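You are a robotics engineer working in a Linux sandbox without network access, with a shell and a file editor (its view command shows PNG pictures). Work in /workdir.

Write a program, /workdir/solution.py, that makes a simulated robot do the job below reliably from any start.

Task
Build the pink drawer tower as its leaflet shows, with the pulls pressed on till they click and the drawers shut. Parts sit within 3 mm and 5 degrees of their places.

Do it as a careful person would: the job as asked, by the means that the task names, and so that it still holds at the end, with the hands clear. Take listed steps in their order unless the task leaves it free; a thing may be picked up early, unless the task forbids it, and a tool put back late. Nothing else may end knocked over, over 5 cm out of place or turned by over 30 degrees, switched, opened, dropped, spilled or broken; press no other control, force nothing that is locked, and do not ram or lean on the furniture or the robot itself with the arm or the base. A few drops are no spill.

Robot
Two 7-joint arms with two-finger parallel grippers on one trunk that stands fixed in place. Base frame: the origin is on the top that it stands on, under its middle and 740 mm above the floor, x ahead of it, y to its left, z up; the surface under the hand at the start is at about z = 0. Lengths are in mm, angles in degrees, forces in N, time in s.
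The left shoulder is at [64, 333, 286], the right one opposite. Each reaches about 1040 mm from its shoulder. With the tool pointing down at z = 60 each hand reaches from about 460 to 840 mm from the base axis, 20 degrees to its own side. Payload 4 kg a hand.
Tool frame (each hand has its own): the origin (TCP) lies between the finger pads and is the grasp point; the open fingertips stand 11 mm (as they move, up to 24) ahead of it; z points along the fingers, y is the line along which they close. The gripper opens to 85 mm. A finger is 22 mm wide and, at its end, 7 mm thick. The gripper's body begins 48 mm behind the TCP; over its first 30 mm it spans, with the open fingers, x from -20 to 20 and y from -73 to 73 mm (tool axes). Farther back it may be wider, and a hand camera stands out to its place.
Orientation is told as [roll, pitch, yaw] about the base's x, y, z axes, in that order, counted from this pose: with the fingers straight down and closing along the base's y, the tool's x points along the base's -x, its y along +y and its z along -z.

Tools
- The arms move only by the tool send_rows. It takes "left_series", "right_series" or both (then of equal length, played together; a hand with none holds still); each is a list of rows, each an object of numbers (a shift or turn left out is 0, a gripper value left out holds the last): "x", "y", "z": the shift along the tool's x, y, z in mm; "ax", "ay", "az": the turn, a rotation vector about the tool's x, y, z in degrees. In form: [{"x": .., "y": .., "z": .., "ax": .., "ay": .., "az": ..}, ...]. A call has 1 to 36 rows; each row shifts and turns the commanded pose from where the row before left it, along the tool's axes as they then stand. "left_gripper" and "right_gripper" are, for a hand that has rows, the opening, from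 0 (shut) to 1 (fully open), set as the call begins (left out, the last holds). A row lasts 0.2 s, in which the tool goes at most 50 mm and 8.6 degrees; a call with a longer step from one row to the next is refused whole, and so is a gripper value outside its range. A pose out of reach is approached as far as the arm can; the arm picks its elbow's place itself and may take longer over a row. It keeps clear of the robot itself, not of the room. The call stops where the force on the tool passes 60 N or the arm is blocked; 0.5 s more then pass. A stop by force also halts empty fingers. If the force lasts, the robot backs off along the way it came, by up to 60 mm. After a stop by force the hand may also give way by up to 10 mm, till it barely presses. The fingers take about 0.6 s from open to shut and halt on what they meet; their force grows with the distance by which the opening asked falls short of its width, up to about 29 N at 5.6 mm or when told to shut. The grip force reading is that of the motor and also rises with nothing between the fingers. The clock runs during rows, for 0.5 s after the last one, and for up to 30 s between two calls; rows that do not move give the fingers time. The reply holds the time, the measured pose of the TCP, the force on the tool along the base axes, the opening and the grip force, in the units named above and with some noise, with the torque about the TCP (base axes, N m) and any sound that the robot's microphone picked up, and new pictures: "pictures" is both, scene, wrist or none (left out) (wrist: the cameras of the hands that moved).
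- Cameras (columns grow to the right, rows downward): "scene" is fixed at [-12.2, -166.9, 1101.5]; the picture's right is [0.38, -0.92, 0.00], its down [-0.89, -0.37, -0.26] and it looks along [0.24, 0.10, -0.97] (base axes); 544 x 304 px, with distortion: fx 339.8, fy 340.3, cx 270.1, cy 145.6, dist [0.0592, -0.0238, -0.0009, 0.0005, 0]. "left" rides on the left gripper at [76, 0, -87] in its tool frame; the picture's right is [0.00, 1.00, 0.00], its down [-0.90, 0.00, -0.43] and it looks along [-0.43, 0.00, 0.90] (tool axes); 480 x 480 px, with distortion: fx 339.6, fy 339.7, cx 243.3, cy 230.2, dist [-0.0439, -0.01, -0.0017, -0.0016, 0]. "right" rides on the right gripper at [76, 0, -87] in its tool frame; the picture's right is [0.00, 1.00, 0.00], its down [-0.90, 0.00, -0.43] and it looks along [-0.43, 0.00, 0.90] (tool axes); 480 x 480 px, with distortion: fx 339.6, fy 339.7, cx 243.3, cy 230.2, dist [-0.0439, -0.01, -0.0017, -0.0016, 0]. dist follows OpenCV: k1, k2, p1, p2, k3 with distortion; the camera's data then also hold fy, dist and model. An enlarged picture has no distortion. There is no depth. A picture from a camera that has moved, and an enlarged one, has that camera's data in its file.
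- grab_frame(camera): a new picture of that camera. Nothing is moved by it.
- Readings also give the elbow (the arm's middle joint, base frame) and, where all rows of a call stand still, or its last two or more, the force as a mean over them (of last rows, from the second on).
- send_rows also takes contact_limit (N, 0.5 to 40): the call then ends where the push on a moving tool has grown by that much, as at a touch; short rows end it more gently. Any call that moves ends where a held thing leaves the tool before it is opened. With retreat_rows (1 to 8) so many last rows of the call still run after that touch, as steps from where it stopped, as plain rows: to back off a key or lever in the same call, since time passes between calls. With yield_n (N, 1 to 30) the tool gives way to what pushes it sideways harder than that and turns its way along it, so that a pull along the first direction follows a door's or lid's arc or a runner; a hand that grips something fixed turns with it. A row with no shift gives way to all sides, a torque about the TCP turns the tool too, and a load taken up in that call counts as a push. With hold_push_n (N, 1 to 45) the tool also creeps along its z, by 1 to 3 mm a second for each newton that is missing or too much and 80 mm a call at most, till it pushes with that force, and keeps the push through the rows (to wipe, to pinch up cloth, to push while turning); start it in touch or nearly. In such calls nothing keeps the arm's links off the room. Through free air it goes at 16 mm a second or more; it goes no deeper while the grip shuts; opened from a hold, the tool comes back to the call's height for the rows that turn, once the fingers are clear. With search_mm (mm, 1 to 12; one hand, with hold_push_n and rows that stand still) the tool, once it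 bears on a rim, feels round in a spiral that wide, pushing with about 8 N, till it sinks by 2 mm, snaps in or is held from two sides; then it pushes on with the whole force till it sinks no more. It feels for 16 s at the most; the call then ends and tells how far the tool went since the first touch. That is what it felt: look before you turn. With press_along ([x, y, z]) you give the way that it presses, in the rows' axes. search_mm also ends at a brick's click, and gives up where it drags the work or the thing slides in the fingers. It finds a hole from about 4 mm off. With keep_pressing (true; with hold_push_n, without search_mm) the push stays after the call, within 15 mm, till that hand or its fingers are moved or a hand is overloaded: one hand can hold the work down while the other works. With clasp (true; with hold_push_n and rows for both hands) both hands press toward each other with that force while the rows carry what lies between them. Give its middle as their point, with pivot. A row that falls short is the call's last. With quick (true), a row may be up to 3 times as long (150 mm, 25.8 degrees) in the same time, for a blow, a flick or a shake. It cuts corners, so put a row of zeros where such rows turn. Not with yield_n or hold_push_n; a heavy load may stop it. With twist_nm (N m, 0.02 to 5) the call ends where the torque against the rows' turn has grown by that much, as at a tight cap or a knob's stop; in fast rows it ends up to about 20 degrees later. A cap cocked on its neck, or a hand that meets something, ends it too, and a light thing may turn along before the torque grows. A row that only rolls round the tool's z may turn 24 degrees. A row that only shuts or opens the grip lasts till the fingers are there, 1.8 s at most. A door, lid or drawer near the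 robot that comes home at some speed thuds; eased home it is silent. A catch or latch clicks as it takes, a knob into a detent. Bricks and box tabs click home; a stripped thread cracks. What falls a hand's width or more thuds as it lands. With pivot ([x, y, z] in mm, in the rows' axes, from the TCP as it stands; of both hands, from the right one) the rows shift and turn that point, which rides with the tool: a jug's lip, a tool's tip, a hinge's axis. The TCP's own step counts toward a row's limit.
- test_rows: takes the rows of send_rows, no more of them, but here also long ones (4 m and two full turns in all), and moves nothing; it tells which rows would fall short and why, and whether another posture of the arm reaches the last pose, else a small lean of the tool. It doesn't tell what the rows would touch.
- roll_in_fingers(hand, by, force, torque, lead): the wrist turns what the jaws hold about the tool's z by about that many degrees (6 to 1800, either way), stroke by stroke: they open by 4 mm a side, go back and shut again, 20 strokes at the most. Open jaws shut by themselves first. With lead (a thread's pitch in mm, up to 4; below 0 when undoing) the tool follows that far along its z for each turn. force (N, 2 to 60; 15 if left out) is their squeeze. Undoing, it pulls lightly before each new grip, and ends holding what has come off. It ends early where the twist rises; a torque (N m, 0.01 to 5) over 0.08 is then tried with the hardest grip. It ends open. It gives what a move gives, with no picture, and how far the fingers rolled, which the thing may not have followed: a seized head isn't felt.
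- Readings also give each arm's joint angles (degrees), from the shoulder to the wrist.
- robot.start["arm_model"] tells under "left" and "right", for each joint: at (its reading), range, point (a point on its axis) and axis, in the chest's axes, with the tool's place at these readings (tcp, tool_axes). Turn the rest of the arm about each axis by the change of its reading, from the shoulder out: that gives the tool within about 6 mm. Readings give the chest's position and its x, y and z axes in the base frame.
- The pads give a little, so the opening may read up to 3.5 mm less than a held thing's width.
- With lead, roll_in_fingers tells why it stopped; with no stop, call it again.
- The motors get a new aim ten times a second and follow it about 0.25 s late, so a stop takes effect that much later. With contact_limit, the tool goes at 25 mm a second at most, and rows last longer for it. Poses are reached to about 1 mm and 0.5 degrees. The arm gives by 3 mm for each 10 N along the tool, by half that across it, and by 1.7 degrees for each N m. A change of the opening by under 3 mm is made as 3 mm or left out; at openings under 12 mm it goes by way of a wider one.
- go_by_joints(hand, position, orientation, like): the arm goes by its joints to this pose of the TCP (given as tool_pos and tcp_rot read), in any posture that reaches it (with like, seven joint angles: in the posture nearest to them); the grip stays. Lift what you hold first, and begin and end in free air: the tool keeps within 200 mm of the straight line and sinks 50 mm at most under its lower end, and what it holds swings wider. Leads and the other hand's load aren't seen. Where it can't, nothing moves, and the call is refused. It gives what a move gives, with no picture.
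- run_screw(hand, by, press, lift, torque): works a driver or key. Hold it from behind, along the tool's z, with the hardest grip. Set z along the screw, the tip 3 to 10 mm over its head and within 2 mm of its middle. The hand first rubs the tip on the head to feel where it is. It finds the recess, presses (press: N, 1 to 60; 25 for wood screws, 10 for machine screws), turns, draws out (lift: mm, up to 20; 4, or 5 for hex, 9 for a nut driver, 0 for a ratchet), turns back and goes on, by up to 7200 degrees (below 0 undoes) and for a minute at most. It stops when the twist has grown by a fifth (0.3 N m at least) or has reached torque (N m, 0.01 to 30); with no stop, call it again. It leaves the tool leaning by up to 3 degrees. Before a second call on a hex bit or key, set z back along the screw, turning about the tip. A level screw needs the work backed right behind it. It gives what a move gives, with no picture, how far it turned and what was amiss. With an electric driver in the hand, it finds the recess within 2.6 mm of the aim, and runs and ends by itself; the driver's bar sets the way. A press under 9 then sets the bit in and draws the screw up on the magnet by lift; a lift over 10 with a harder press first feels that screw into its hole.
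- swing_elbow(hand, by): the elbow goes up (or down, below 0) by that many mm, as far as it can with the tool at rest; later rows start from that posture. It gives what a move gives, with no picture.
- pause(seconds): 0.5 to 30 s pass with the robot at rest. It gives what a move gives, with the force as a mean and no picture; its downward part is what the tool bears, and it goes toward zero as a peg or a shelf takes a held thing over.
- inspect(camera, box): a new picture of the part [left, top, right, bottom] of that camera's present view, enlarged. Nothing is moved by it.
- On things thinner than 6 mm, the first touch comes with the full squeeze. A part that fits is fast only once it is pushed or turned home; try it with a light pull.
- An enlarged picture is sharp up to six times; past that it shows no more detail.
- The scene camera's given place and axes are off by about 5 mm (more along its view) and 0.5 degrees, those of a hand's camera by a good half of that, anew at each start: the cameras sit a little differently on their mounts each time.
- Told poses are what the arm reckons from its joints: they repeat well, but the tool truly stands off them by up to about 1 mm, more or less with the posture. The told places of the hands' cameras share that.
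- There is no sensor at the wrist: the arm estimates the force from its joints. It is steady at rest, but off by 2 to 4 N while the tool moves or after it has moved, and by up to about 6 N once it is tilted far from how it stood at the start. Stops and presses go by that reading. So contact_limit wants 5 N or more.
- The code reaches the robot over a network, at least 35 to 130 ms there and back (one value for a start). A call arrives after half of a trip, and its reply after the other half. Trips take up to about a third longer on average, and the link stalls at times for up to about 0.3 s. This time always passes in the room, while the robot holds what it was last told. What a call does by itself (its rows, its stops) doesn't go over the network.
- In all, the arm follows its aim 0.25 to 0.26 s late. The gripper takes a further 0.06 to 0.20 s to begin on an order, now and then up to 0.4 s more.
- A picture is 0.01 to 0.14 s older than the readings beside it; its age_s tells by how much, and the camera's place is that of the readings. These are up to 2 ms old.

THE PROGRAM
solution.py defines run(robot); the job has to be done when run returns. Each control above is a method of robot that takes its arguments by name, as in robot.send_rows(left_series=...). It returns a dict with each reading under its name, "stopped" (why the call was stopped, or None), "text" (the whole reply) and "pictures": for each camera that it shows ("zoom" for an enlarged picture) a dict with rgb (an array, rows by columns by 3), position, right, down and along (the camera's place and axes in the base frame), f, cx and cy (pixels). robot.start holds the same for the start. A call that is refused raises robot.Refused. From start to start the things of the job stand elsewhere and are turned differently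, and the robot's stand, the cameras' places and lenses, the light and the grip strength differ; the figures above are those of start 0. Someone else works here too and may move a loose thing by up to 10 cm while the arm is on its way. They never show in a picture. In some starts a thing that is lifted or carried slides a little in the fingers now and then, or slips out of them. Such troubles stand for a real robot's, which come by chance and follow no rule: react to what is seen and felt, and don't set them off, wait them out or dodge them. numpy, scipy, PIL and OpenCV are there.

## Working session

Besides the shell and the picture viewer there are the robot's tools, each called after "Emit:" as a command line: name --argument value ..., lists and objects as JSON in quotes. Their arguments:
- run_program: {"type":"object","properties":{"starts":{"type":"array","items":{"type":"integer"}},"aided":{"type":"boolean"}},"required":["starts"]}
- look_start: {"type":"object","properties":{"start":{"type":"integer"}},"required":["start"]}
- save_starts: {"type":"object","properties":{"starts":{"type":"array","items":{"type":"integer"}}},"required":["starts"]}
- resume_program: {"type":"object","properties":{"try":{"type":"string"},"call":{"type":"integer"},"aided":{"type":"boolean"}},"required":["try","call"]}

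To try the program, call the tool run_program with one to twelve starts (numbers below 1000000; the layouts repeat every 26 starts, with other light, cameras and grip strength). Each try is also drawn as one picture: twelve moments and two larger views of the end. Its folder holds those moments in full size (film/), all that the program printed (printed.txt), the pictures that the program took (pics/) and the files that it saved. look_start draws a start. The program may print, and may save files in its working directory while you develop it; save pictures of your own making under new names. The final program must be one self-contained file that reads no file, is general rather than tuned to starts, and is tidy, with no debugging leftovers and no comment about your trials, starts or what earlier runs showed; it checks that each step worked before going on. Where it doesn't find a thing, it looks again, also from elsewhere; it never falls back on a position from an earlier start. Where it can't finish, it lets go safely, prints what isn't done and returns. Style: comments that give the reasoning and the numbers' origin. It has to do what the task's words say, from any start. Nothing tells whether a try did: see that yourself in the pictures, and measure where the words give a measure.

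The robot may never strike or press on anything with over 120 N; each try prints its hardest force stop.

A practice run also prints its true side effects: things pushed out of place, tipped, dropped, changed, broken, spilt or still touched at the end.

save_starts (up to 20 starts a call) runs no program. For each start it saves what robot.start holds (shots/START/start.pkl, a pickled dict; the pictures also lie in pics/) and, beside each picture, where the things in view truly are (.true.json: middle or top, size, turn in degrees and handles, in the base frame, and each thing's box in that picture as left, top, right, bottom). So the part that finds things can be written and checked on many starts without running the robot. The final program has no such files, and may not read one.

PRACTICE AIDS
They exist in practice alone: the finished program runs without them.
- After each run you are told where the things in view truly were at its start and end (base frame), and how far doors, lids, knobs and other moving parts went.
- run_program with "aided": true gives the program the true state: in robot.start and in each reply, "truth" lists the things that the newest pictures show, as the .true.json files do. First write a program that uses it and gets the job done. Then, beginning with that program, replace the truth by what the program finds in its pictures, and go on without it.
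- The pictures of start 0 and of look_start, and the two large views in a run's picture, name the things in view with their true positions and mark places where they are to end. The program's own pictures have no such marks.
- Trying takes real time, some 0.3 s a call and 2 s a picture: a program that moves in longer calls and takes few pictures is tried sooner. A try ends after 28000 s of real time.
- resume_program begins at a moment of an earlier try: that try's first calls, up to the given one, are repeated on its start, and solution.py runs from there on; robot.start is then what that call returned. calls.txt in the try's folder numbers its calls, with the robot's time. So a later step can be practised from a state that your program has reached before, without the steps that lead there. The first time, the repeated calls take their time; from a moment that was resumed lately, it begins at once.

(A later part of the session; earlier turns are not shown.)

View /workdir/tmp/a.png

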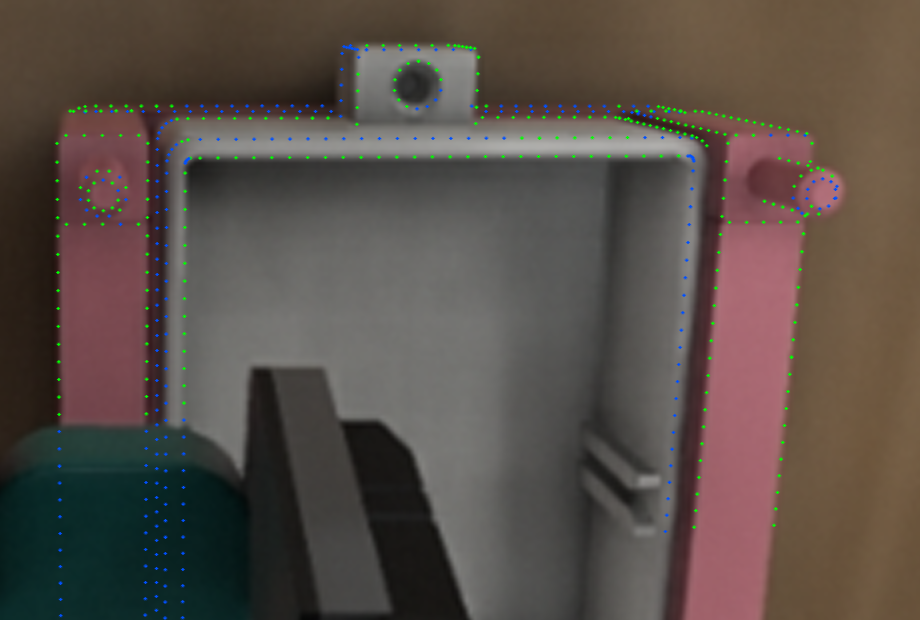

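```bash
cd /workdir && ls && wc -l src/* && cat build.sh lg ed.py
```

```text
build.sh
data.py
dev.py
ed.py
explib.py
f001_tower0.jpg
lg
log.txt
mont.py
pics
runs
shots
solution.py
src
start0
t1.py
t10.py
t11.py
t2.py
t3.py
t4.py
t5.py
t6.py
t7.py
t8.py
t9.py
tmp
   12 src/00_head.py
   98 src/10_frames.py
  227 src/20_shapes.py
  331 src/30_vision.py
  273 src/40_robot.py
  153 src/45_find.py
  123 src/50_world.py
  123 src/55_grips.py
  167 src/60_travel.py
  107 src/65_survey.py
  109 src/66_track.py
  123 src/70_hands.py
   62 src/80_job.py
   79 src/90_dev.py
 1987 total
#!/bin/bash
# ./build.sh [stop_at [run_dir checkpoint]]   |   ./build.sh final
cd /workdir
if [ "$1" = final ]; then cat src/[0-8]*.py | grep -v '# dev$' > solution.py; exit; fi
cat src/*.py > solution.py
python3 - "$@" <<'P' >> solution.py
import sys, pickle, zlib, base64, glob
a = sys.argv[1:]
print(f'\nSTOP_AT = {a[0] if a else 99}')
if len(a) > 1:
    d = glob.glob(f'runs/{a[1]}*')[0]
    start = pickle.loads(zlib.decompress(open(d + '/start.z', 'rb').read())); state = pickle.load(open(f'{d}/ck{int(a[2]):02d}.pkl', 'rb'))
    print(f'STATE = "{base64.b64encode(zlib.compress(pickle.dumps((start, state)))).decode()}"')
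    print('resume', d, 'call', state['n'], file=sys.stderr)
else:
    print('STATE = None')
P
python3 -c "import solution"
#!/bin/bash
# lg run [from_checkpoint [to_checkpoint]] : log without calls ; lg -c ... with calls
c=0; if [ "$1" = -c ]; then c=1; shift; fi
f=$(ls -d /workdir/runs/$1* | head -1)/log.txt
awk -v a="${2:-0}" -v b="${3:-99}" -v c=$c '/=== checkpoint/{for(i=1;i<=NF;i++) if($i=="checkpoint") k=$(i+1)} (k+0>=a && k+0<=b) { if (c || $0 !~ /    \. /  || $0 ~ /STOP/) print }' $f | sed -e 's/  */ /g' -e 's/np.float64//g' | cut -c1-${W:-200}
def sub(f, a, b):
    import glob
    f = glob.glob(f'/workdir/src/{f}*')[0]
    s = open(f).read(); assert s.count(a) == 1, (f, a, s.count(a)); open(f, 'w').write(s.replace(a, b))
def cut(f, a, b, new):
    """Replaces from the start of a up to the start of b."""
    import glob
    f = glob.glob(f'/workdir/src/{f}*')[0]
    s = open(f).read(); assert s.count(a) == 1, (f, a, s.count(a)); i = s.index(a); j = s.index(b, i + 1) if b else len(s)
    open(f, 'w').write(s[:i] + new + s[j:])
```

```bash
cd /workdir && cat src/00_head.py src/10_frames.py src/20_shapes.py
```

```text
"""Builds the pink drawer tower."""
import collections  # dev
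import contextlib
import copy
import functools
import itertools

import cv2
import numpy as np
from scipy import ndimage, spatial
from scipy.spatial.transform import Rotation


# ------------------------------------------------------------------ frames
# Poses are 4 x 4 matrices in the base frame; lengths in mm, angles in degrees.

X, Y, Z = np.eye(3)
DOWN = np.diag([-1.0, 1.0, -1.0, 1.0])  # the tool at roll = pitch = yaw = 0


def shift(x=0.0, y=0.0, z=0.0):
    T = np.eye(4)
    T[:3, 3] = x, y, z
    return T


def turn(axis, degrees=1.0):
    T = np.eye(4)
    T[:3, :3] = Rotation.from_rotvec(np.asarray(axis, float) * degrees, degrees=True).as_matrix()
    return T


def flat(x, y, z=0.0, yaw=0.0):
    """The pose of something that stands level."""
    return shift(x, y, z) @ turn(Z, yaw)


def inv(T):
    out = np.eye(4)
    out[:3, :3] = T[:3, :3].T
    out[:3, 3] = -T[:3, :3].T @ T[:3, 3]
    return out


def apply(T, points):
    return np.asarray(points, float) @ T[:3, :3].T + T[:3, 3]


def rotvec(T):
    return Rotation.from_matrix(T[:3, :3]).as_rotvec(degrees=True)


def nudge(six):
    """A small motion from a shift and a rotation vector."""
    return shift(*six[:3]) @ turn(six[3:])


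def six_of(T):
    return np.r_[T[:3, 3], rotvec(T)]


def tidy(T):
    """The same pose without the rounding errors of a long product."""
    return nudge(six_of(T))


def yaw_of(T):
    return np.degrees(np.arctan2(T[1, 0] - T[0, 1], T[0, 0] + T[1, 1]))


def tilt_of(T):
    return np.degrees(np.arccos(np.clip(T[2, 2], -1, 1)))


def wrap(degrees, period=360.0):
    return (degrees + period / 2) % period - period / 2


def norm(v):
    return np.sqrt(dot(v, v))


def unit(v):
    v = np.asarray(v, float)
    return v / np.maximum(norm(v), 1e-9)[..., None]


def dot(a, b):
    return np.einsum('...k,...k->...', a, b)


def skin(boxes, spacing):
    """Points on the faces of boxes."""
    out = []
    for low, high in boxes:
        ticks = [np.linspace(a, b, int(np.ceil((b - a) / spacing)) + 1) for a, b in zip(low, high)]
        grid = np.stack(np.meshgrid(*ticks), -1).reshape(-1, 3)
        out.append(grid[((grid == low) | (grid == high)).any(1)])
    return np.vstack(out)


def box_distance(points, boxes):
    """From each point to the nearest of the boxes; below zero inside."""
    out = abs(points[:, None] - boxes.mean(1)) - (boxes[:, 1] - boxes[:, 0]) / 2
    return (norm(np.maximum(out, 0)) + np.minimum(out.max(-1), 0)).min(1)


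def corners(boxes):
    """The eight corners of each box."""
    return np.where(np.array(list(itertools.product((0, 1), repeat=3)), bool), boxes[:, 1:], boxes[:, :1])

# ------------------------------------------------------------------ the kit
# Each part has its origin under its middle, x across the tower and y towards its back.
# The sizes were measured on enlarged pictures of the parts.

PEG_X, PEG_Y = 45.0, 50.0
D = dict(base_t=9.0, plate_r=4.0, peg_r=3.0, base_peg=6.5, stop_w=35.8, stop_y=53.0, shelf_t=8.0, win_x=24.5, win_y0=-36.5, win_y1=32.5,
         hole_r=3.3, wall_h=35.0, tray_x=32.7, tray_y0=-44.0, tray_y1=-12.0, well_y=22.0, well_r=22.1, top_floor=5.0,
         dr_x=38.0, dr_y=54.0, dr_r=3.6, dr_t=2.8, lug_x=9.0, lug_y=-65.3, lug_z0=0.0, lug_z1=14.0, lug_hole=-60.0, lug_r=2.6,
         bevel=0.5, dr_bevel=0.85, wall_bevel=0.5,
         pull_x=13.0, pull_back=5.5, pull_front=-15.5, pull_h=10.5, pull_r=8.1, stem_r=2.5, stem=8.5, pull_bevel=0.75,
         cup_r=20.0, cup_h=48.0, cup_t=2.5)


def circle(x, y, r, n=24):
    a = np.arange(n) * 2 * np.pi / n
    return np.c_[x + r * np.cos(a), y + r * np.sin(a)]


def oblong(x0, x1, y0, y1, radii=(0, 0, 0, 0)):
    """Counter-clockwise outline from the corner (x1, y1) on, each corner with its own radius."""
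    out = []
    for k, ((sx, sy), r) in enumerate(zip(((1, 1), (-1, 1), (-1, -1), (1, -1)), np.broadcast_to(radii, 4))):
        a = np.radians(90 * k + np.linspace(0, 90, 7 if r else 1))
        out.append(np.c_[(x1 if sx > 0 else x0) - sx * r + r * np.cos(a), (y1 if sy > 0 else y0) - sy * r + r * np.sin(a)])
    return np.vstack(out)


class Shape:
    """A part as points on its edges, which are looked for in pictures, and as boxes,
    which hide edges and which the gripper has to clear."""

    def __init__(self, colour, spacing=2.5):
        self.colour, self.spacing = colour, spacing
        self.boxes = np.zeros((0, 2, 3))
        self.edges = np.zeros((0, 15))  # point, tangent, the two faces' normals, bevel, smooth, length

    def bounds(self):
        return np.array([self.boxes[:, 0].min(0), self.boxes[:, 1].max(0)])

    @property
    def middle(self):
        return self.bounds.mean(0)

    @property
    def radius(self):
        return norm(self.bounds[1] - self.bounds[0]) / 2

    def box(self, x0, x1, y0, y1, z0, z1):
        self.boxes = np.r_[self.boxes, [np.sort([[x0, y0, z0], [x1, y1, z1]], axis=0)]]

    def edge(self, a, b, n1, n2, bevel=0.0, smooth=False):
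        a, b = np.asarray(a, float), np.asarray(b, float)
        n = max(1, int(round(norm(b - a) / self.spacing)))
        points = a + (np.arange(n)[:, None] + 0.5) / n * (b - a)
        rest = np.r_[unit(b - a), unit(n1), unit(n2), bevel, smooth, norm(b - a) / n]
        self.edges = np.r_[self.edges, np.c_[points, np.tile(rest, (n, 1))]]

    @staticmethod
    def _sides(outline, hollow):
        ends = np.roll(outline, -1, axis=0)
        normals = unit(np.c_[ends[:, 1] - outline[:, 1], outline[:, 0] - ends[:, 0], np.zeros(len(ends))])
        return ends, -normals if hollow else normals

    def rim(self, outline, z, bevel=0.0, hollow=False, slopes=(90, 0)):
        """A level edge between two faces whose normals rise by `slopes` degrees."""
        ends, normals = self._sides(outline, hollow)
        for a, b, n in zip(outline, ends, normals):
            n1, n2 = (n * np.cos(s) + Z * np.sin(s) for s in np.radians(slopes))
            self.edge((*a, z), (*b, z), n1, n2, bevel)

    def flanks(self, outline, z0, z1, bevel=0.0):
        """Upright edges; those of a round flank show only as its outline."""
        _, normals = self._sides(outline, False)
        for a, n1, n2 in zip(outline, np.roll(normals, 1, axis=0), normals):
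            smooth = n1 @ n2 > 0.7
            self.edge((*a, z0), (*a, z1), n1, n2, 0.0 if smooth else bevel, smooth)

    def prism(self, outline, z0, z1, bevel=0.0, foot=True):
        self.rim(outline, z1, bevel)
        self.flanks(outline, z0, z1, bevel)
        if foot:
            self.rim(outline, z0, bevel, slopes=(-90, 0))

    def slab(self, x0, x1, y0, y1, z0, z1, r):
        """Boxes that fill an oblong with round corners."""
        self.box(x0 + r, x1 - r, y0, y1, z0, z1)
        self.box(x0, x1, y0 + r, y1 - r, z0, z1)

    def peg(self, x, y, z0, z1):
        r = D['peg_r']
        self.rim(circle(x, y, r - 1, 10), z1, slopes=(90, 45))
        self.rim(circle(x, y, r, 12), z1 - 1.5, slopes=(45, 0))
        self.flanks(circle(x, y, r, 24), z0, z1 - 1.5)
        self.box(x - 0.8 * r, x + 0.8 * r, y - 0.8 * r, y + 0.8 * r, z0, z1 - 0.5)

    def hole(self, x, y, z, r):
        self.rim(circle(x, y, r, 14), z - 1, hollow=True, slopes=(45, 0))
        self.rim(circle(x, y, r + 1, 14), z, hollow=True, slopes=(90, 45))

    def stop(self, z):
        w, y = D['stop_w'], D['stop_y']
        self.prism(oblong(-w, w, y, 56), z, z + 9, 0.3, foot=False)
        self.box(-w, w, y, 56, z, z + 9)


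CORNERS = [(sx * PEG_X, sy * PEG_Y) for sx in (-1, 1) for sy in (-1, 1)]


def make_base():
    s, t = Shape('pink'), D['base_t']
    s.prism(oblong(-51, 51, -56, 56, D['plate_r']), 0, t, D['bevel'])
    s.slab(-51, 51, -56, 56, 0, t, 3)
    s.stop(t)
    for x, y in CORNERS:
        s.peg(x, y, t, t + D['base_peg'])
    return s


def make_shelf():
    s, t, wx, y0, y1 = Shape('pink'), D['shelf_t'], D['win_x'], D['win_y0'], D['win_y1']
    s.prism(oblong(-51, 51, -56, 56, D['plate_r']), 0, t, D['bevel'])
    s.rim(oblong(-wx, wx, y0, y1), t, hollow=True)
    s.rim(oblong(-wx, wx, y0, y1), 0, hollow=True, slopes=(-90, 0))
    for k in (-1, 1):
        s.box(k * wx, k * 51, -53, 53, 0, t)
    s.box(-48, 48, -56, y0, 0, t)
    s.box(-48, 48, y1, 56, 0, t)
    s.stop(t)
    for x, y in CORNERS:
        s.hole(x, y, t, D['hole_r'])
    return s


def make_top():
    s = Shape('pink')
    tx, y0, y1 = D['tray_x'], D['tray_y0'], D['tray_y1']
    s.prism(oblong(-51, 51, -56, 56, D['plate_r']), 0, 16, D['bevel'])
    s.rim(oblong(-tx, tx, y0, y1), 16, hollow=True)
    s.rim(circle(0, D['well_y'], D['well_r'], 48), 16, hollow=True)
    s.slab(-51, 51, -56, 56, 0, D['top_floor'], 3)
    s.box(-48, 48, -56, y0, 0, 16)
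    s.box(-48, 48, y1, D['well_y'] - D['well_r'], 0, 16)
    s.box(-48, 48, D['well_y'] + D['well_r'], 56, 0, 16)
    for k in (-1, 1):
        s.box(k * tx, k * 51, -53, 53, 0, 16)
        s.box(k * D['well_r'], k * tx, y1, 53, 0, 16)
    for x, y in CORNERS:
        s.hole(x, y, 16, D['hole_r'])
    return s


def make_wall():
    s, h = Shape('pink'), D['wall_h']
    s.prism(oblong(-6, 6, -56, 56), 0, h, D['wall_bevel'])
    s.box(-6, 6, -56, 56, 0, h)
    for k in (-1, 1):
        s.peg(0, k * PEG_Y, h, 49)
        s.edge((-6, k * 44, h), (6, k * 44, h), Z, Z + 0.1 * Y)
    return s


def make_drawer():
    s = Shape('white')
    x, y, t = D['dr_x'], D['dr_y'], D['dr_t']
    s.prism(oblong(-x, x, -y, y, D['dr_r']), 0, 30, D['dr_bevel'])
    s.rim(oblong(t - x, x - t, t - y, y - t, D['dr_r'] - t), 30, 0.3, hollow=True)
    s.slab(-x, x, -y, y, 0, 4, 2)
    for k in (-1, 1):
        s.box(k * x, k * (x - t), 2 - y, y - 2, 0, 30)
        s.box(2 - x, x - 2, k * y, k * (y - t), 0, 30)
    s.prism(oblong(-D['lug_x'], D['lug_x'], D['lug_y'], 1 - y), D['lug_z0'], D['lug_z1'], 0.5)
    s.box(-D['lug_x'], D['lug_x'], D['lug_y'], -y, D['lug_z0'], D['lug_z1'])
    s.hole(0, D['lug_hole'], D['lug_z1'], D['lug_r'])
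    return s


def make_divider():
    s = Shape('yellow')
    s.prism(oblong(-34.5, 34.5, -1.5, 1.5), 0, 25, 0.2)
    s.box(-34.5, 34.5, -1.5, 1.5, 0, 25)
    return s


def make_pull():
    """The origin is where the stem leaves the underside."""
    s, x, r = Shape('teal', 1.0), D['pull_x'], D['pull_r']
    s.prism(oblong(-x, x, D['pull_front'], D['pull_back'], (0, 0, r, r)), 0, D['pull_h'], D['pull_bevel'])
    s.box(-x, x, D['pull_front'] + r / 2, D['pull_back'], 0, D['pull_h'])
    s.box(r / 2 - x, x - r / 2, D['pull_front'] + 0.6, D['pull_back'], 0, D['pull_h'])
    s.flanks(circle(0, 0, D['stem_r']), 0.7 - D['stem'], 0)
    s.rim(circle(0, 0, D['stem_r'], 12), 0.5 - D['stem'], 0.5, slopes=(-90, 0))
    s.box(-1.7, 1.7, -1.7, 1.7, -D['stem'], 0)
    return s


def make_cup():
    s, r, h = Shape('teal'), D['cup_r'], D['cup_h']
    s.prism(circle(0, 0, r, 48), 0, h, 0.5)
    s.rim(circle(0, 0, r - D['cup_t'], 48), h, 0.5, hollow=True)
    for a in np.radians((20, 45, 70)):
        s.box(-r * np.cos(a), r * np.cos(a), -r * np.sin(a), r * np.sin(a), 0, h - 1)
    return s


def make_board():
    """The dividers' wooden board; the origin lies under the middle one of its three slots."""
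    s = Shape('board')
    s.prism(oblong(-40, 100, -66, 66, 4), 0, 12, 0.5)
    s.box(-40, 100, -66, 66, 0, 12)
    return s


def make_rack():
    """The stretch of the wooden peg board on which one wall stands."""
    s = Shape('board')
    s.prism(oblong(-25, 25, -63, 63), 0, 8)
    s.box(-25, 25, -63, 63, 0, 8)
    for k in (-1, 1):
        s.peg(0, k * PEG_Y, 8, 15.5)
    return s


SHAPES = dict(board=make_board(), rack=make_rack(), base=make_base(), wall=make_wall(), drawer=make_drawer(), pull=make_pull(),
              divider=make_divider(), shelf=make_shelf(), top=make_top(), cup=make_cup())
```

```bash
cd /workdir && cat src/30_vision.py
```

```text
# ------------------------------------------------------------------ pictures

COLOURS = ['pink', 'white', 'yellow', 'teal', 'board']
WOOD = np.array([0.18, -0.27], np.float32)  # the table's log(red / green) and log(blue / green) in neutral light


def ramp(value, low, high):
    return np.clip((value - low) / (high - low), 0, 1)


def disc(radius):
    return cv2.getStructuringElement(cv2.MORPH_ELLIPSE, (2 * int(round(radius)) + 1,) * 2)


def fill(image, points, value):
    cv2.fillConvexPoly(image, cv2.convexHull(np.int32(16 * points)), float(value), shift=4)


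def sample(image, uv):
    """Bilinear values of an image at an array of (column, row) places."""
    flat_uv = np.ascontiguousarray(uv, np.float32).reshape(-1, 2)
    count = len(flat_uv)
    grid = np.resize(flat_uv, (count // 1024 + 1, 1024, 2))
    values = cv2.remap(image, grid, None, cv2.INTER_LINEAR, borderMode=cv2.BORDER_REPLICATE)
    return values.reshape(-1, *image.shape[2:])[:count].reshape(uv.shape[:-1] + image.shape[2:])


class Picture:
    """A picture with its camera; `blinds` are (pose, boxes) of the robot's parts that stand in the view."""

    def __init__(self, data, mount=np.eye(4), blinds=()):
        self.told = np.eye(4)
        axes = np.c_[data['right'], data['down'], data['along']]
        self.told[:3, :3], self.told[:3, 3] = Rotation.from_matrix(axes).as_matrix(), data['position']
        self.mount, self.blinds = mount, list(blinds)
        self.f = np.array([data['f'], data.get('fy', data['f'])])
        self.centre = np.array([data['cx'], data['cy']])
        self.dist = np.asarray(data.get('dist', np.zeros(5)), float)
        self.rgb = np.asarray(data['rgb'])
        self.size = np.array(self.rgb.shape[1::-1])
        self._cache = {}

    @property
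    def pose(self):
        return self.told @ self.mount

    def pixel(self, local):
        """Pixels of points given in the camera's own frame."""
        xy = local[..., :2] / np.maximum(local[..., 2:], 1e-3)
        xy = np.clip(xy, -1.5, 1.5)  # the lens model folds back far outside the view
        x, y = xy[..., 0], xy[..., 1]
        k1, k2, p1, p2, k3 = self.dist
        r2 = x * x + y * y
        radial = 1 + r2 * (k1 + r2 * (k2 + r2 * k3))
        xy = np.stack([x * radial + 2 * p1 * x * y + p2 * (r2 + 2 * x * x),
                       y * radial + p1 * (r2 + 2 * y * y) + 2 * p2 * x * y], -1)
        return xy * self.f + self.centre

    def project(self, points):
        return self.pixel(apply(inv(self.pose), points))

    def within(self, uv, margin=0.0):
        return np.all((uv >= margin) & (uv <= self.size - 1 - margin), axis=-1)

    def ray(self, uv):
        K = np.array([[self.f[0], 0, self.centre[0]], [0, self.f[1], self.centre[1]], [0, 0, 1]])
        xy = cv2.undistortPoints(np.reshape(uv, (-1, 1, 2)).astype(float), K, self.dist).reshape(np.shape(uv))
        return unit(np.concatenate([xy, np.ones(xy.shape[:-1] + (1,))], -1) @ self.pose[:3, :3].T)

    def on_level(self, uv, z):
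        ray, eye = self.ray(uv), self.pose[:3, 3]
        return eye + ray * ((z - eye[2]) / np.minimum(ray[..., 2:], -1e-3))

    def _kept(self, key, make):
        if key not in self._cache:
            self._cache[key] = make()
        return self._cache[key]

    def logs(self):
        """Logarithms of the colours: shade and exposure then only add a constant."""
        return self._kept('logs', lambda: np.log(cv2.GaussianBlur(self.rgb.astype(np.float32), (0, 0), 0.8) + 6))

    def channels(self):
        """Brightness and two colour differences, in which edges are measured."""
        mix = np.array([[0.33, 0.33, 0.33], [0.5, -1.0, 0.5], [0.7, 0.0, -0.7]], np.float32)
        return self._kept('channels', lambda: self.logs() @ mix.T)

    def tints(self):
        """Redness and blueness, counted from the table's, which takes out the camera's colour cast."""
        def make():
            r, g, b = np.moveaxis(self.logs(), -1, 0)
            tints, wood = np.stack([r - g, b - g], -1), WOOD
            for reach in (0.16, 0.1):
                table = tints[::4, ::4][(norm(tints[::4, ::4] - wood) < reach) & (g[::4, ::4] > 3.3)]
                if len(table) > 500:
                    wood = np.median(table, axis=0)
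            return np.moveaxis(tints - wood, -1, 0)
        return self._kept('tints', make)

    def colour(self, name):
        """How surely each pixel has a colour, from 0 to 1. Counted from the table, white lies at (-0.19, 0.26),
        pink at (0.25, 0.3), or (0.3, 0) where the table lights it, teal beyond (-0.5, 0.2) and yellow beyond (0, -0.45)."""
        def make():
            red, blue = self.tints()
            if name == 'pink':
                return ramp(blue + 0.8 * red, 0.13, 0.25) * ramp(red, -0.12, -0.02)
            if name == 'teal':
                return ramp(red, -0.35, -0.55) * ramp(blue, -0.05, 0.08)
            if name == 'yellow':
                return cv2.dilate(ramp(blue, -0.17, -0.32) * ramp(red, 0.35, 0.22), disc(1))  # glare pales a divider's narrow top
            if name == 'white':
                return ramp(blue, 0.09, 0.18) * ramp(red, 0.0, -0.1) * ramp(red, -0.45, -0.3)
            if name == 'board':
                return ramp(blue, 0.09, 0.05) * ramp(abs(red), 0.2, 0.12)
            return ramp(abs(blue), 0.13, 0.07) * ramp(abs(red + 0.3 * blue), 0.08, 0.04)
        return self._kept(name, lambda: make().astype(np.float32))

    def open_view(self):
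        """1 where no part of the robot stands in the view."""
        def make():
            mask, back = np.ones(self.rgb.shape[:2], np.uint8), inv(self.pose)
            for pose, boxes in self.blinds:
                for box in boxes:
                    local = apply(back @ pose, skin([box], 40))
                    local = local[local[:, 2] > 0.3 * norm(local)]
                    if len(local) > 2:
                        cv2.fillConvexPoly(mask, cv2.convexHull(np.int32(self.pixel(local))), 0)
            return cv2.erode(mask, np.ones((13, 13), np.uint8), borderValue=1).astype(np.float32)
        return self._kept('open', make)

    def shows(self, points, margin=2.0):
        """The pixels of points, and which of them are in plain view."""
        local = apply(inv(self.pose), points)
        uv = self.pixel(local)
        return uv, self.within(uv, margin) & (local[..., 2] > 0) & (sample(self.open_view(), uv) > 0.5)

    def ground(self, level, corner, cells, cell):
        """The pixels of a level grid (rows along y), and a weight that is 1 for a view straight down and 0 for none.
        Only every fourth cell is worked out; those between follow smoothly."""
        coarse = -(-np.asarray(cells) // 4)
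        ticks = [corner[k] + cell * (4 * np.arange(coarse[k]) + 1.5) for k in (0, 1)]
        grid = np.stack(np.meshgrid(*ticks, [level]), -1)[:, :, 0]
        local = apply(inv(self.pose), grid)
        steep = np.maximum(unit(self.pose[:3, 3] - grid)[..., 2], 0) ** 8 * (local[..., 2] > 0.5 * norm(local))
        uv, steep = (cv2.resize(np.float32(a), None, fx=4, fy=4)[:cells[1], :cells[0]] for a in (self.pixel(local), steep))
        return uv, steep * cv2.remap(self.open_view(), uv, None, cv2.INTER_NEAREST)

    def edge_maps(self, blur):
        """For 8 directions: how near each pixel is to an edge that runs across that direction."""
        def make():
            c = self.channels()
            gx, gy = (cv2.Sobel(c, cv2.CV_32F, *d, scale=1 / 8) for d in ((1, 0), (0, 1)))
            xx, yy, xy = dot(gx, gx), dot(gy, gy), dot(gx, gy)
            across = 0.5 * np.arctan2(2 * xy, xx - yy)
            size = np.sqrt(xx + yy)
            strength = size / (size + 0.03) * (size >= 0.7 * cv2.dilate(size, np.ones((3, 3), np.uint8)))
            reach = cv2.getStructuringElement(cv2.MORPH_ELLIPSE, (2 * blur + 1,) * 2)
            return np.stack([cv2.GaussianBlur(cv2.dilate(strength * np.cos(across - a) ** 8, reach), (0, 0), 0.6 * blur)
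                             for a in np.float32(np.arange(8) * np.pi / 8)])
        return self._kept(('edges', blur), make)


def hidden(points, eye, solids, grow=0.0):
    """Which points have one of the solids, (pose, boxes) each, between them and the eye."""
    out = np.zeros(len(points), bool)
    for pose, boxes in solids:
        back = inv(pose)
        start = np.float32(apply(back, points).T[:, None])
        step = np.float32(apply(back, eye)[:, None, None]) - start + np.float32(1e-12)
        a, b = ((np.float32(side.T[..., None]) - start) / step for side in (boxes[:, 0] - grow, boxes[:, 1] + grow))
        enter, leave = np.minimum(a, b).max(0), np.maximum(a, b).min(0)
        out |= ((enter < leave) & (leave > 0) & (enter < 1)).any(0)
    return out


class Outline:
    """The edge points of a group of parts that one picture should show.
    `members` are (shape, pose within the group); `others` are solids that may hide them."""

    def __init__(self, members, pose, picture, others=()):
        self.picture = picture
        eye = picture.pose[:3, 3]
        own = [(pose @ place, shape.boxes) for shape, place in members]
        found = []
        for shape, place in members:
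            e, T = shape.edges, pose @ place
            point, tangent, n1, n2 = apply(T, e[:, :3]), *(e[:, k:k + 3] @ T[:3, :3].T for k in (3, 6, 9))
            view = unit(eye - point)
            f1, f2 = dot(n1, view), dot(n2, view)
            contour = (f1 > 0) != (f2 > 0)
            # On a bevel the contour lies where the view grazes it, and a crease in its middle.
            out = unit(np.where(contour[:, None], n1 * abs(f2)[:, None] + n2 * abs(f1)[:, None], n1 + n2))
            point = point + e[:, 12:13] * (out - (n1 + n2) / (1 + dot(n1, n2))[:, None])
            keep = contour | ((f1 > 0) & (e[:, 13] == 0))
            keep &= picture.within(picture.project(point), 3) & (abs(dot(tangent, view)) < 0.985)
            rows = np.c_[point, tangent, out, contour, e[:, 14] * norm(np.cross(tangent, view)),
                         np.full(len(e), COLOURS.index(shape.colour))]
            found.append(rows[keep])
        rows = np.vstack(found)
        rows = rows[~hidden(rows[:, :3] + 0.5 * rows[:, 6:9], eye, own, -0.1)]
        rows = rows[~hidden(rows[:, :3] + 0.8 * unit(eye - rows[:, :3]), eye, others, 0.2)]
        rows = rows[~hidden(rows[:, :3], eye, picture.blinds, 1.0)]
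        world = rows[:, :3]
        self.points, self.contour, self.length = apply(inv(pose), world), rows[:, 9] > 0, rows[:, 10]
        self.colours = rows[:, 11].astype(int)
        self.uv = picture.project(world)
        along = unit(picture.project(world + 0.1 * rows[:, 3:6]) - self.uv)
        normal = np.c_[along[:, 1], -along[:, 0]]
        outward = dot(picture.project(world + 0.1 * rows[:, 6:9]) - self.uv, normal) >= 0
        self.normal = np.where(outward[:, None], normal, -normal)
        self.scale = picture.f[0] / norm(world - eye)  # pixels to the mm
        self.weight = self.length * np.where(self.contour, 1.0, 0.6)

    def colour_at(self, uv):
        """The colour map of each point's own part, at places shaped (..., points, 2)."""
        return sum((self.colours == k) * sample(self.picture.colour(COLOURS[k]), uv) for k in np.unique(self.colours))

    def flow(self, pose, axes):
        """Pixels that each point moves for each of the six small motions in the frame `axes`."""
        local = apply(inv(axes) @ pose, self.points)
        steps = [0 * local] + [e + 0 * local for e in np.eye(3)] + [local @ np.radians(np.cross(e, np.eye(3))) for e in np.eye(3)]
        uv = self.picture.project(apply(axes, local + 0.01 * np.array(steps)))
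        return np.moveaxis(uv[1:] - uv[0], 0, -1) / 0.01

    def peaks(self, reach):
        """Offsets along each point's normal, and how much each looks like this edge."""
        steps = np.arange(-reach - 1, reach + 1.01, 0.5)
        uv = self.uv + steps[:, None, None] * self.normal
        side = np.c_[-self.normal[:, 1], self.normal[:, 0]]
        profile = sum(sample(self.picture.channels(), uv + k * side) for k in (-1.5, 0, 1.5)) / 3
        slope = norm(profile[2:] - profile[:-2])
        left, mid, right = slope[:-2], slope[1:-1], slope[2:]
        offset = steps[2:-2, None] + 0.25 * (left - right) / np.minimum(left - 2 * mid + right, -1e-6)
        uv = uv[2:-2]
        inner, outer = self.colour_at(uv - 2.5 * self.normal), self.colour_at(uv + 2.5 * self.normal)
        # A contour has the part's colour inside and counts more with another outside; a crease has it on both sides.
        fits = np.where(self.contour, inner * (1 - 0.35 * outer), np.sqrt(inner * outer))
        strength = mid ** 2 / (mid ** 2 + 0.02 ** 2) * (0.6 + 0.4 * mid / (mid + 0.1))
        return offset, np.where((mid > left) & (mid >= right), strength * fits, 0.0)


def sweep(members, pose, pictures, others, axes, spans):
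    """The best pose on a grid: `spans` gives (reach, step) for some of the six motions in the frame `axes`."""
    ticks = [np.arange(-int(r / s), int(r / s) + 1) * s for r, s in spans.values()]
    grid = np.array(list(itertools.product(*ticks)))
    score = np.zeros(len(grid))
    for picture in pictures:
        o = Outline(members, pose, picture, others)
        if len(o.uv) < 8:
            continue
        flow = o.flow(pose, axes)[:, :, list(spans)]
        pixels_a_step = np.median(abs(np.einsum('nd,ndk->nk', o.normal, flow)) @ [s for _, s in spans.values()])
        maps = picture.edge_maps(int(np.clip(round(0.4 * pixels_a_step), 1, 4)))
        bins = np.round(np.arctan2(o.normal[:, 1], o.normal[:, 0]) / (np.pi / 8)).astype(int) % 8
        aside = np.float32((0.7 * o.scale + 1.5)[:, None] * o.normal)
        for part in np.array_split(np.arange(len(grid)), len(grid) // 300 + 1):
            uv = np.float32(o.uv.ravel() + grid[part] @ flow.reshape(-1, len(spans)).T).reshape(len(part), -1, 2)
            col, row = (np.clip(np.int32(uv[..., k] + 0.5), 0, picture.size[k] - 1) for k in (0, 1))
            inner, outer, edge = o.colour_at(uv - aside), o.colour_at(uv + aside), maps[bins, row, col]
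            score[part] += (edge * (0.3 + 0.7 * inner)) @ o.weight + (inner - outer) @ (0.5 * o.contour * o.weight)
    six = np.zeros(6)
    six[list(spans)] = grid[np.argmax(score)]
    return tidy(axes @ nudge(six) @ inv(axes) @ pose)


def pull_of_edges(o, width):
    """Each point's offset to its likeliest edge, and the trust in it."""
    offset, strength = o.peaks(np.ceil(2.5 * width))
    likely = strength * np.exp(-0.5 * (offset / width) ** 2)
    best, columns = likely.argmax(0), np.arange(len(o.uv))
    return offset[best, columns], likely[best, columns]


def edge_weights(o, trust):
    """Errors of neighbouring points go together: 20 mm of edge count as one reading good to 0.15 mm or half a pixel."""
    return trust * o.weight / 20 / (0.5 ** 2 + (0.15 * o.scale) ** 2)


class Fit:
    """Moves a group of parts till its edges lie on those of the pictures.
    `spread` is the doubt of `prior` in the six motions of the frame `axes`.
    Gives pose, match (the share of the edges that was found) and seen (their length)."""

    WIDTHS = (3.0, 3.0, 2.0, 2.0, 1.4, 1.0, 1.0, 1.0)

    def __init__(self, members, prior, pictures, spread, others=(), axes=None, spans=None):
        axes = prior if axes is None else axes
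        to_axes, pose = inv(prior) @ axes, prior
        if spans:
            pose = sweep(members, pose, pictures, others, axes, spans)
        stiffness = np.diag(1 / np.square(spread))
        for width in self.WIDTHS:
            here = pose @ to_axes
            H, g = stiffness.copy(), -stiffness @ six_of(inv(axes) @ here)
            found, self.seen, self.pairs = 0.0, 0.0, []
            for picture in pictures:
                o = Outline(members, pose, picture, others)
                if len(o.uv) == 0:
                    continue
                offset, trust = pull_of_edges(o, width)
                J, w = np.einsum('nd,ndk->nk', o.normal, o.flow(pose, here)), edge_weights(o, trust)
                H, g = H + J.T @ (J * w[:, None]), g + J.T @ (w * offset)
                found, self.seen = found + trust @ o.weight, self.seen + o.weight.sum()
                self.pairs.append((o, o.uv + offset[:, None] * o.normal, w))
            pose = tidy(here @ nudge(np.linalg.solve(H, g)) @ inv(to_axes))
        self.pose, self.match = pose, found / max(self.seen, 1e-9)
        self.doubt = np.sqrt(np.diag(np.linalg.inv(H)))


def fit_mount(groups):
    """The camera's true place on its mount. Each group is a list of fits of one level thing, each to one picture,
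    with the hand turned different ways. The mount is off by about 3 mm and 0.3 degrees."""
    mount, poses = np.eye(4), [group[0].pose for group in groups]
    heights = [round(p[2, 3] / 8) * 8 for p in poses]
    stiffness = np.diag(1 / np.square([3, 3, 3, 0.3, 0.3, 0.3] + [50, 50, 0.3, 0.1, 0.1, 20] * len(groups)))
    for _ in range(4):
        off_level = [six_of(inv(flat(*p[:2, 3], z, yaw_of(p))) @ p) for p, z in zip(poses, heights)]
        H, g = stiffness.copy(), -stiffness @ np.concatenate([six_of(mount)] + off_level)
        for k, (group, pose) in enumerate(zip(groups, poses)):
            for o, targets, w in (pair for fit in group for pair in fit.pairs):
                o.picture.mount = mount
                J = np.zeros((len(w), len(g)))
                J[:, :6] = -np.einsum('nd,ndk->nk', o.normal, o.flow(pose, o.picture.pose))
                J[:, 6 * k + 6:6 * k + 12] = np.einsum('nd,ndk->nk', o.normal, o.flow(pose, pose))
                miss = dot(targets - o.picture.project(apply(pose, o.points)), o.normal)
                H, g = H + J.T @ (J * w[:, None]), g + J.T @ (w * miss)
        step = np.linalg.solve(H, g).reshape(-1, 6)
        mount, poses = mount @ nudge(step[0]), [p @ nudge(s) for p, s in zip(poses, step[1:])]
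    return mount, poses
```

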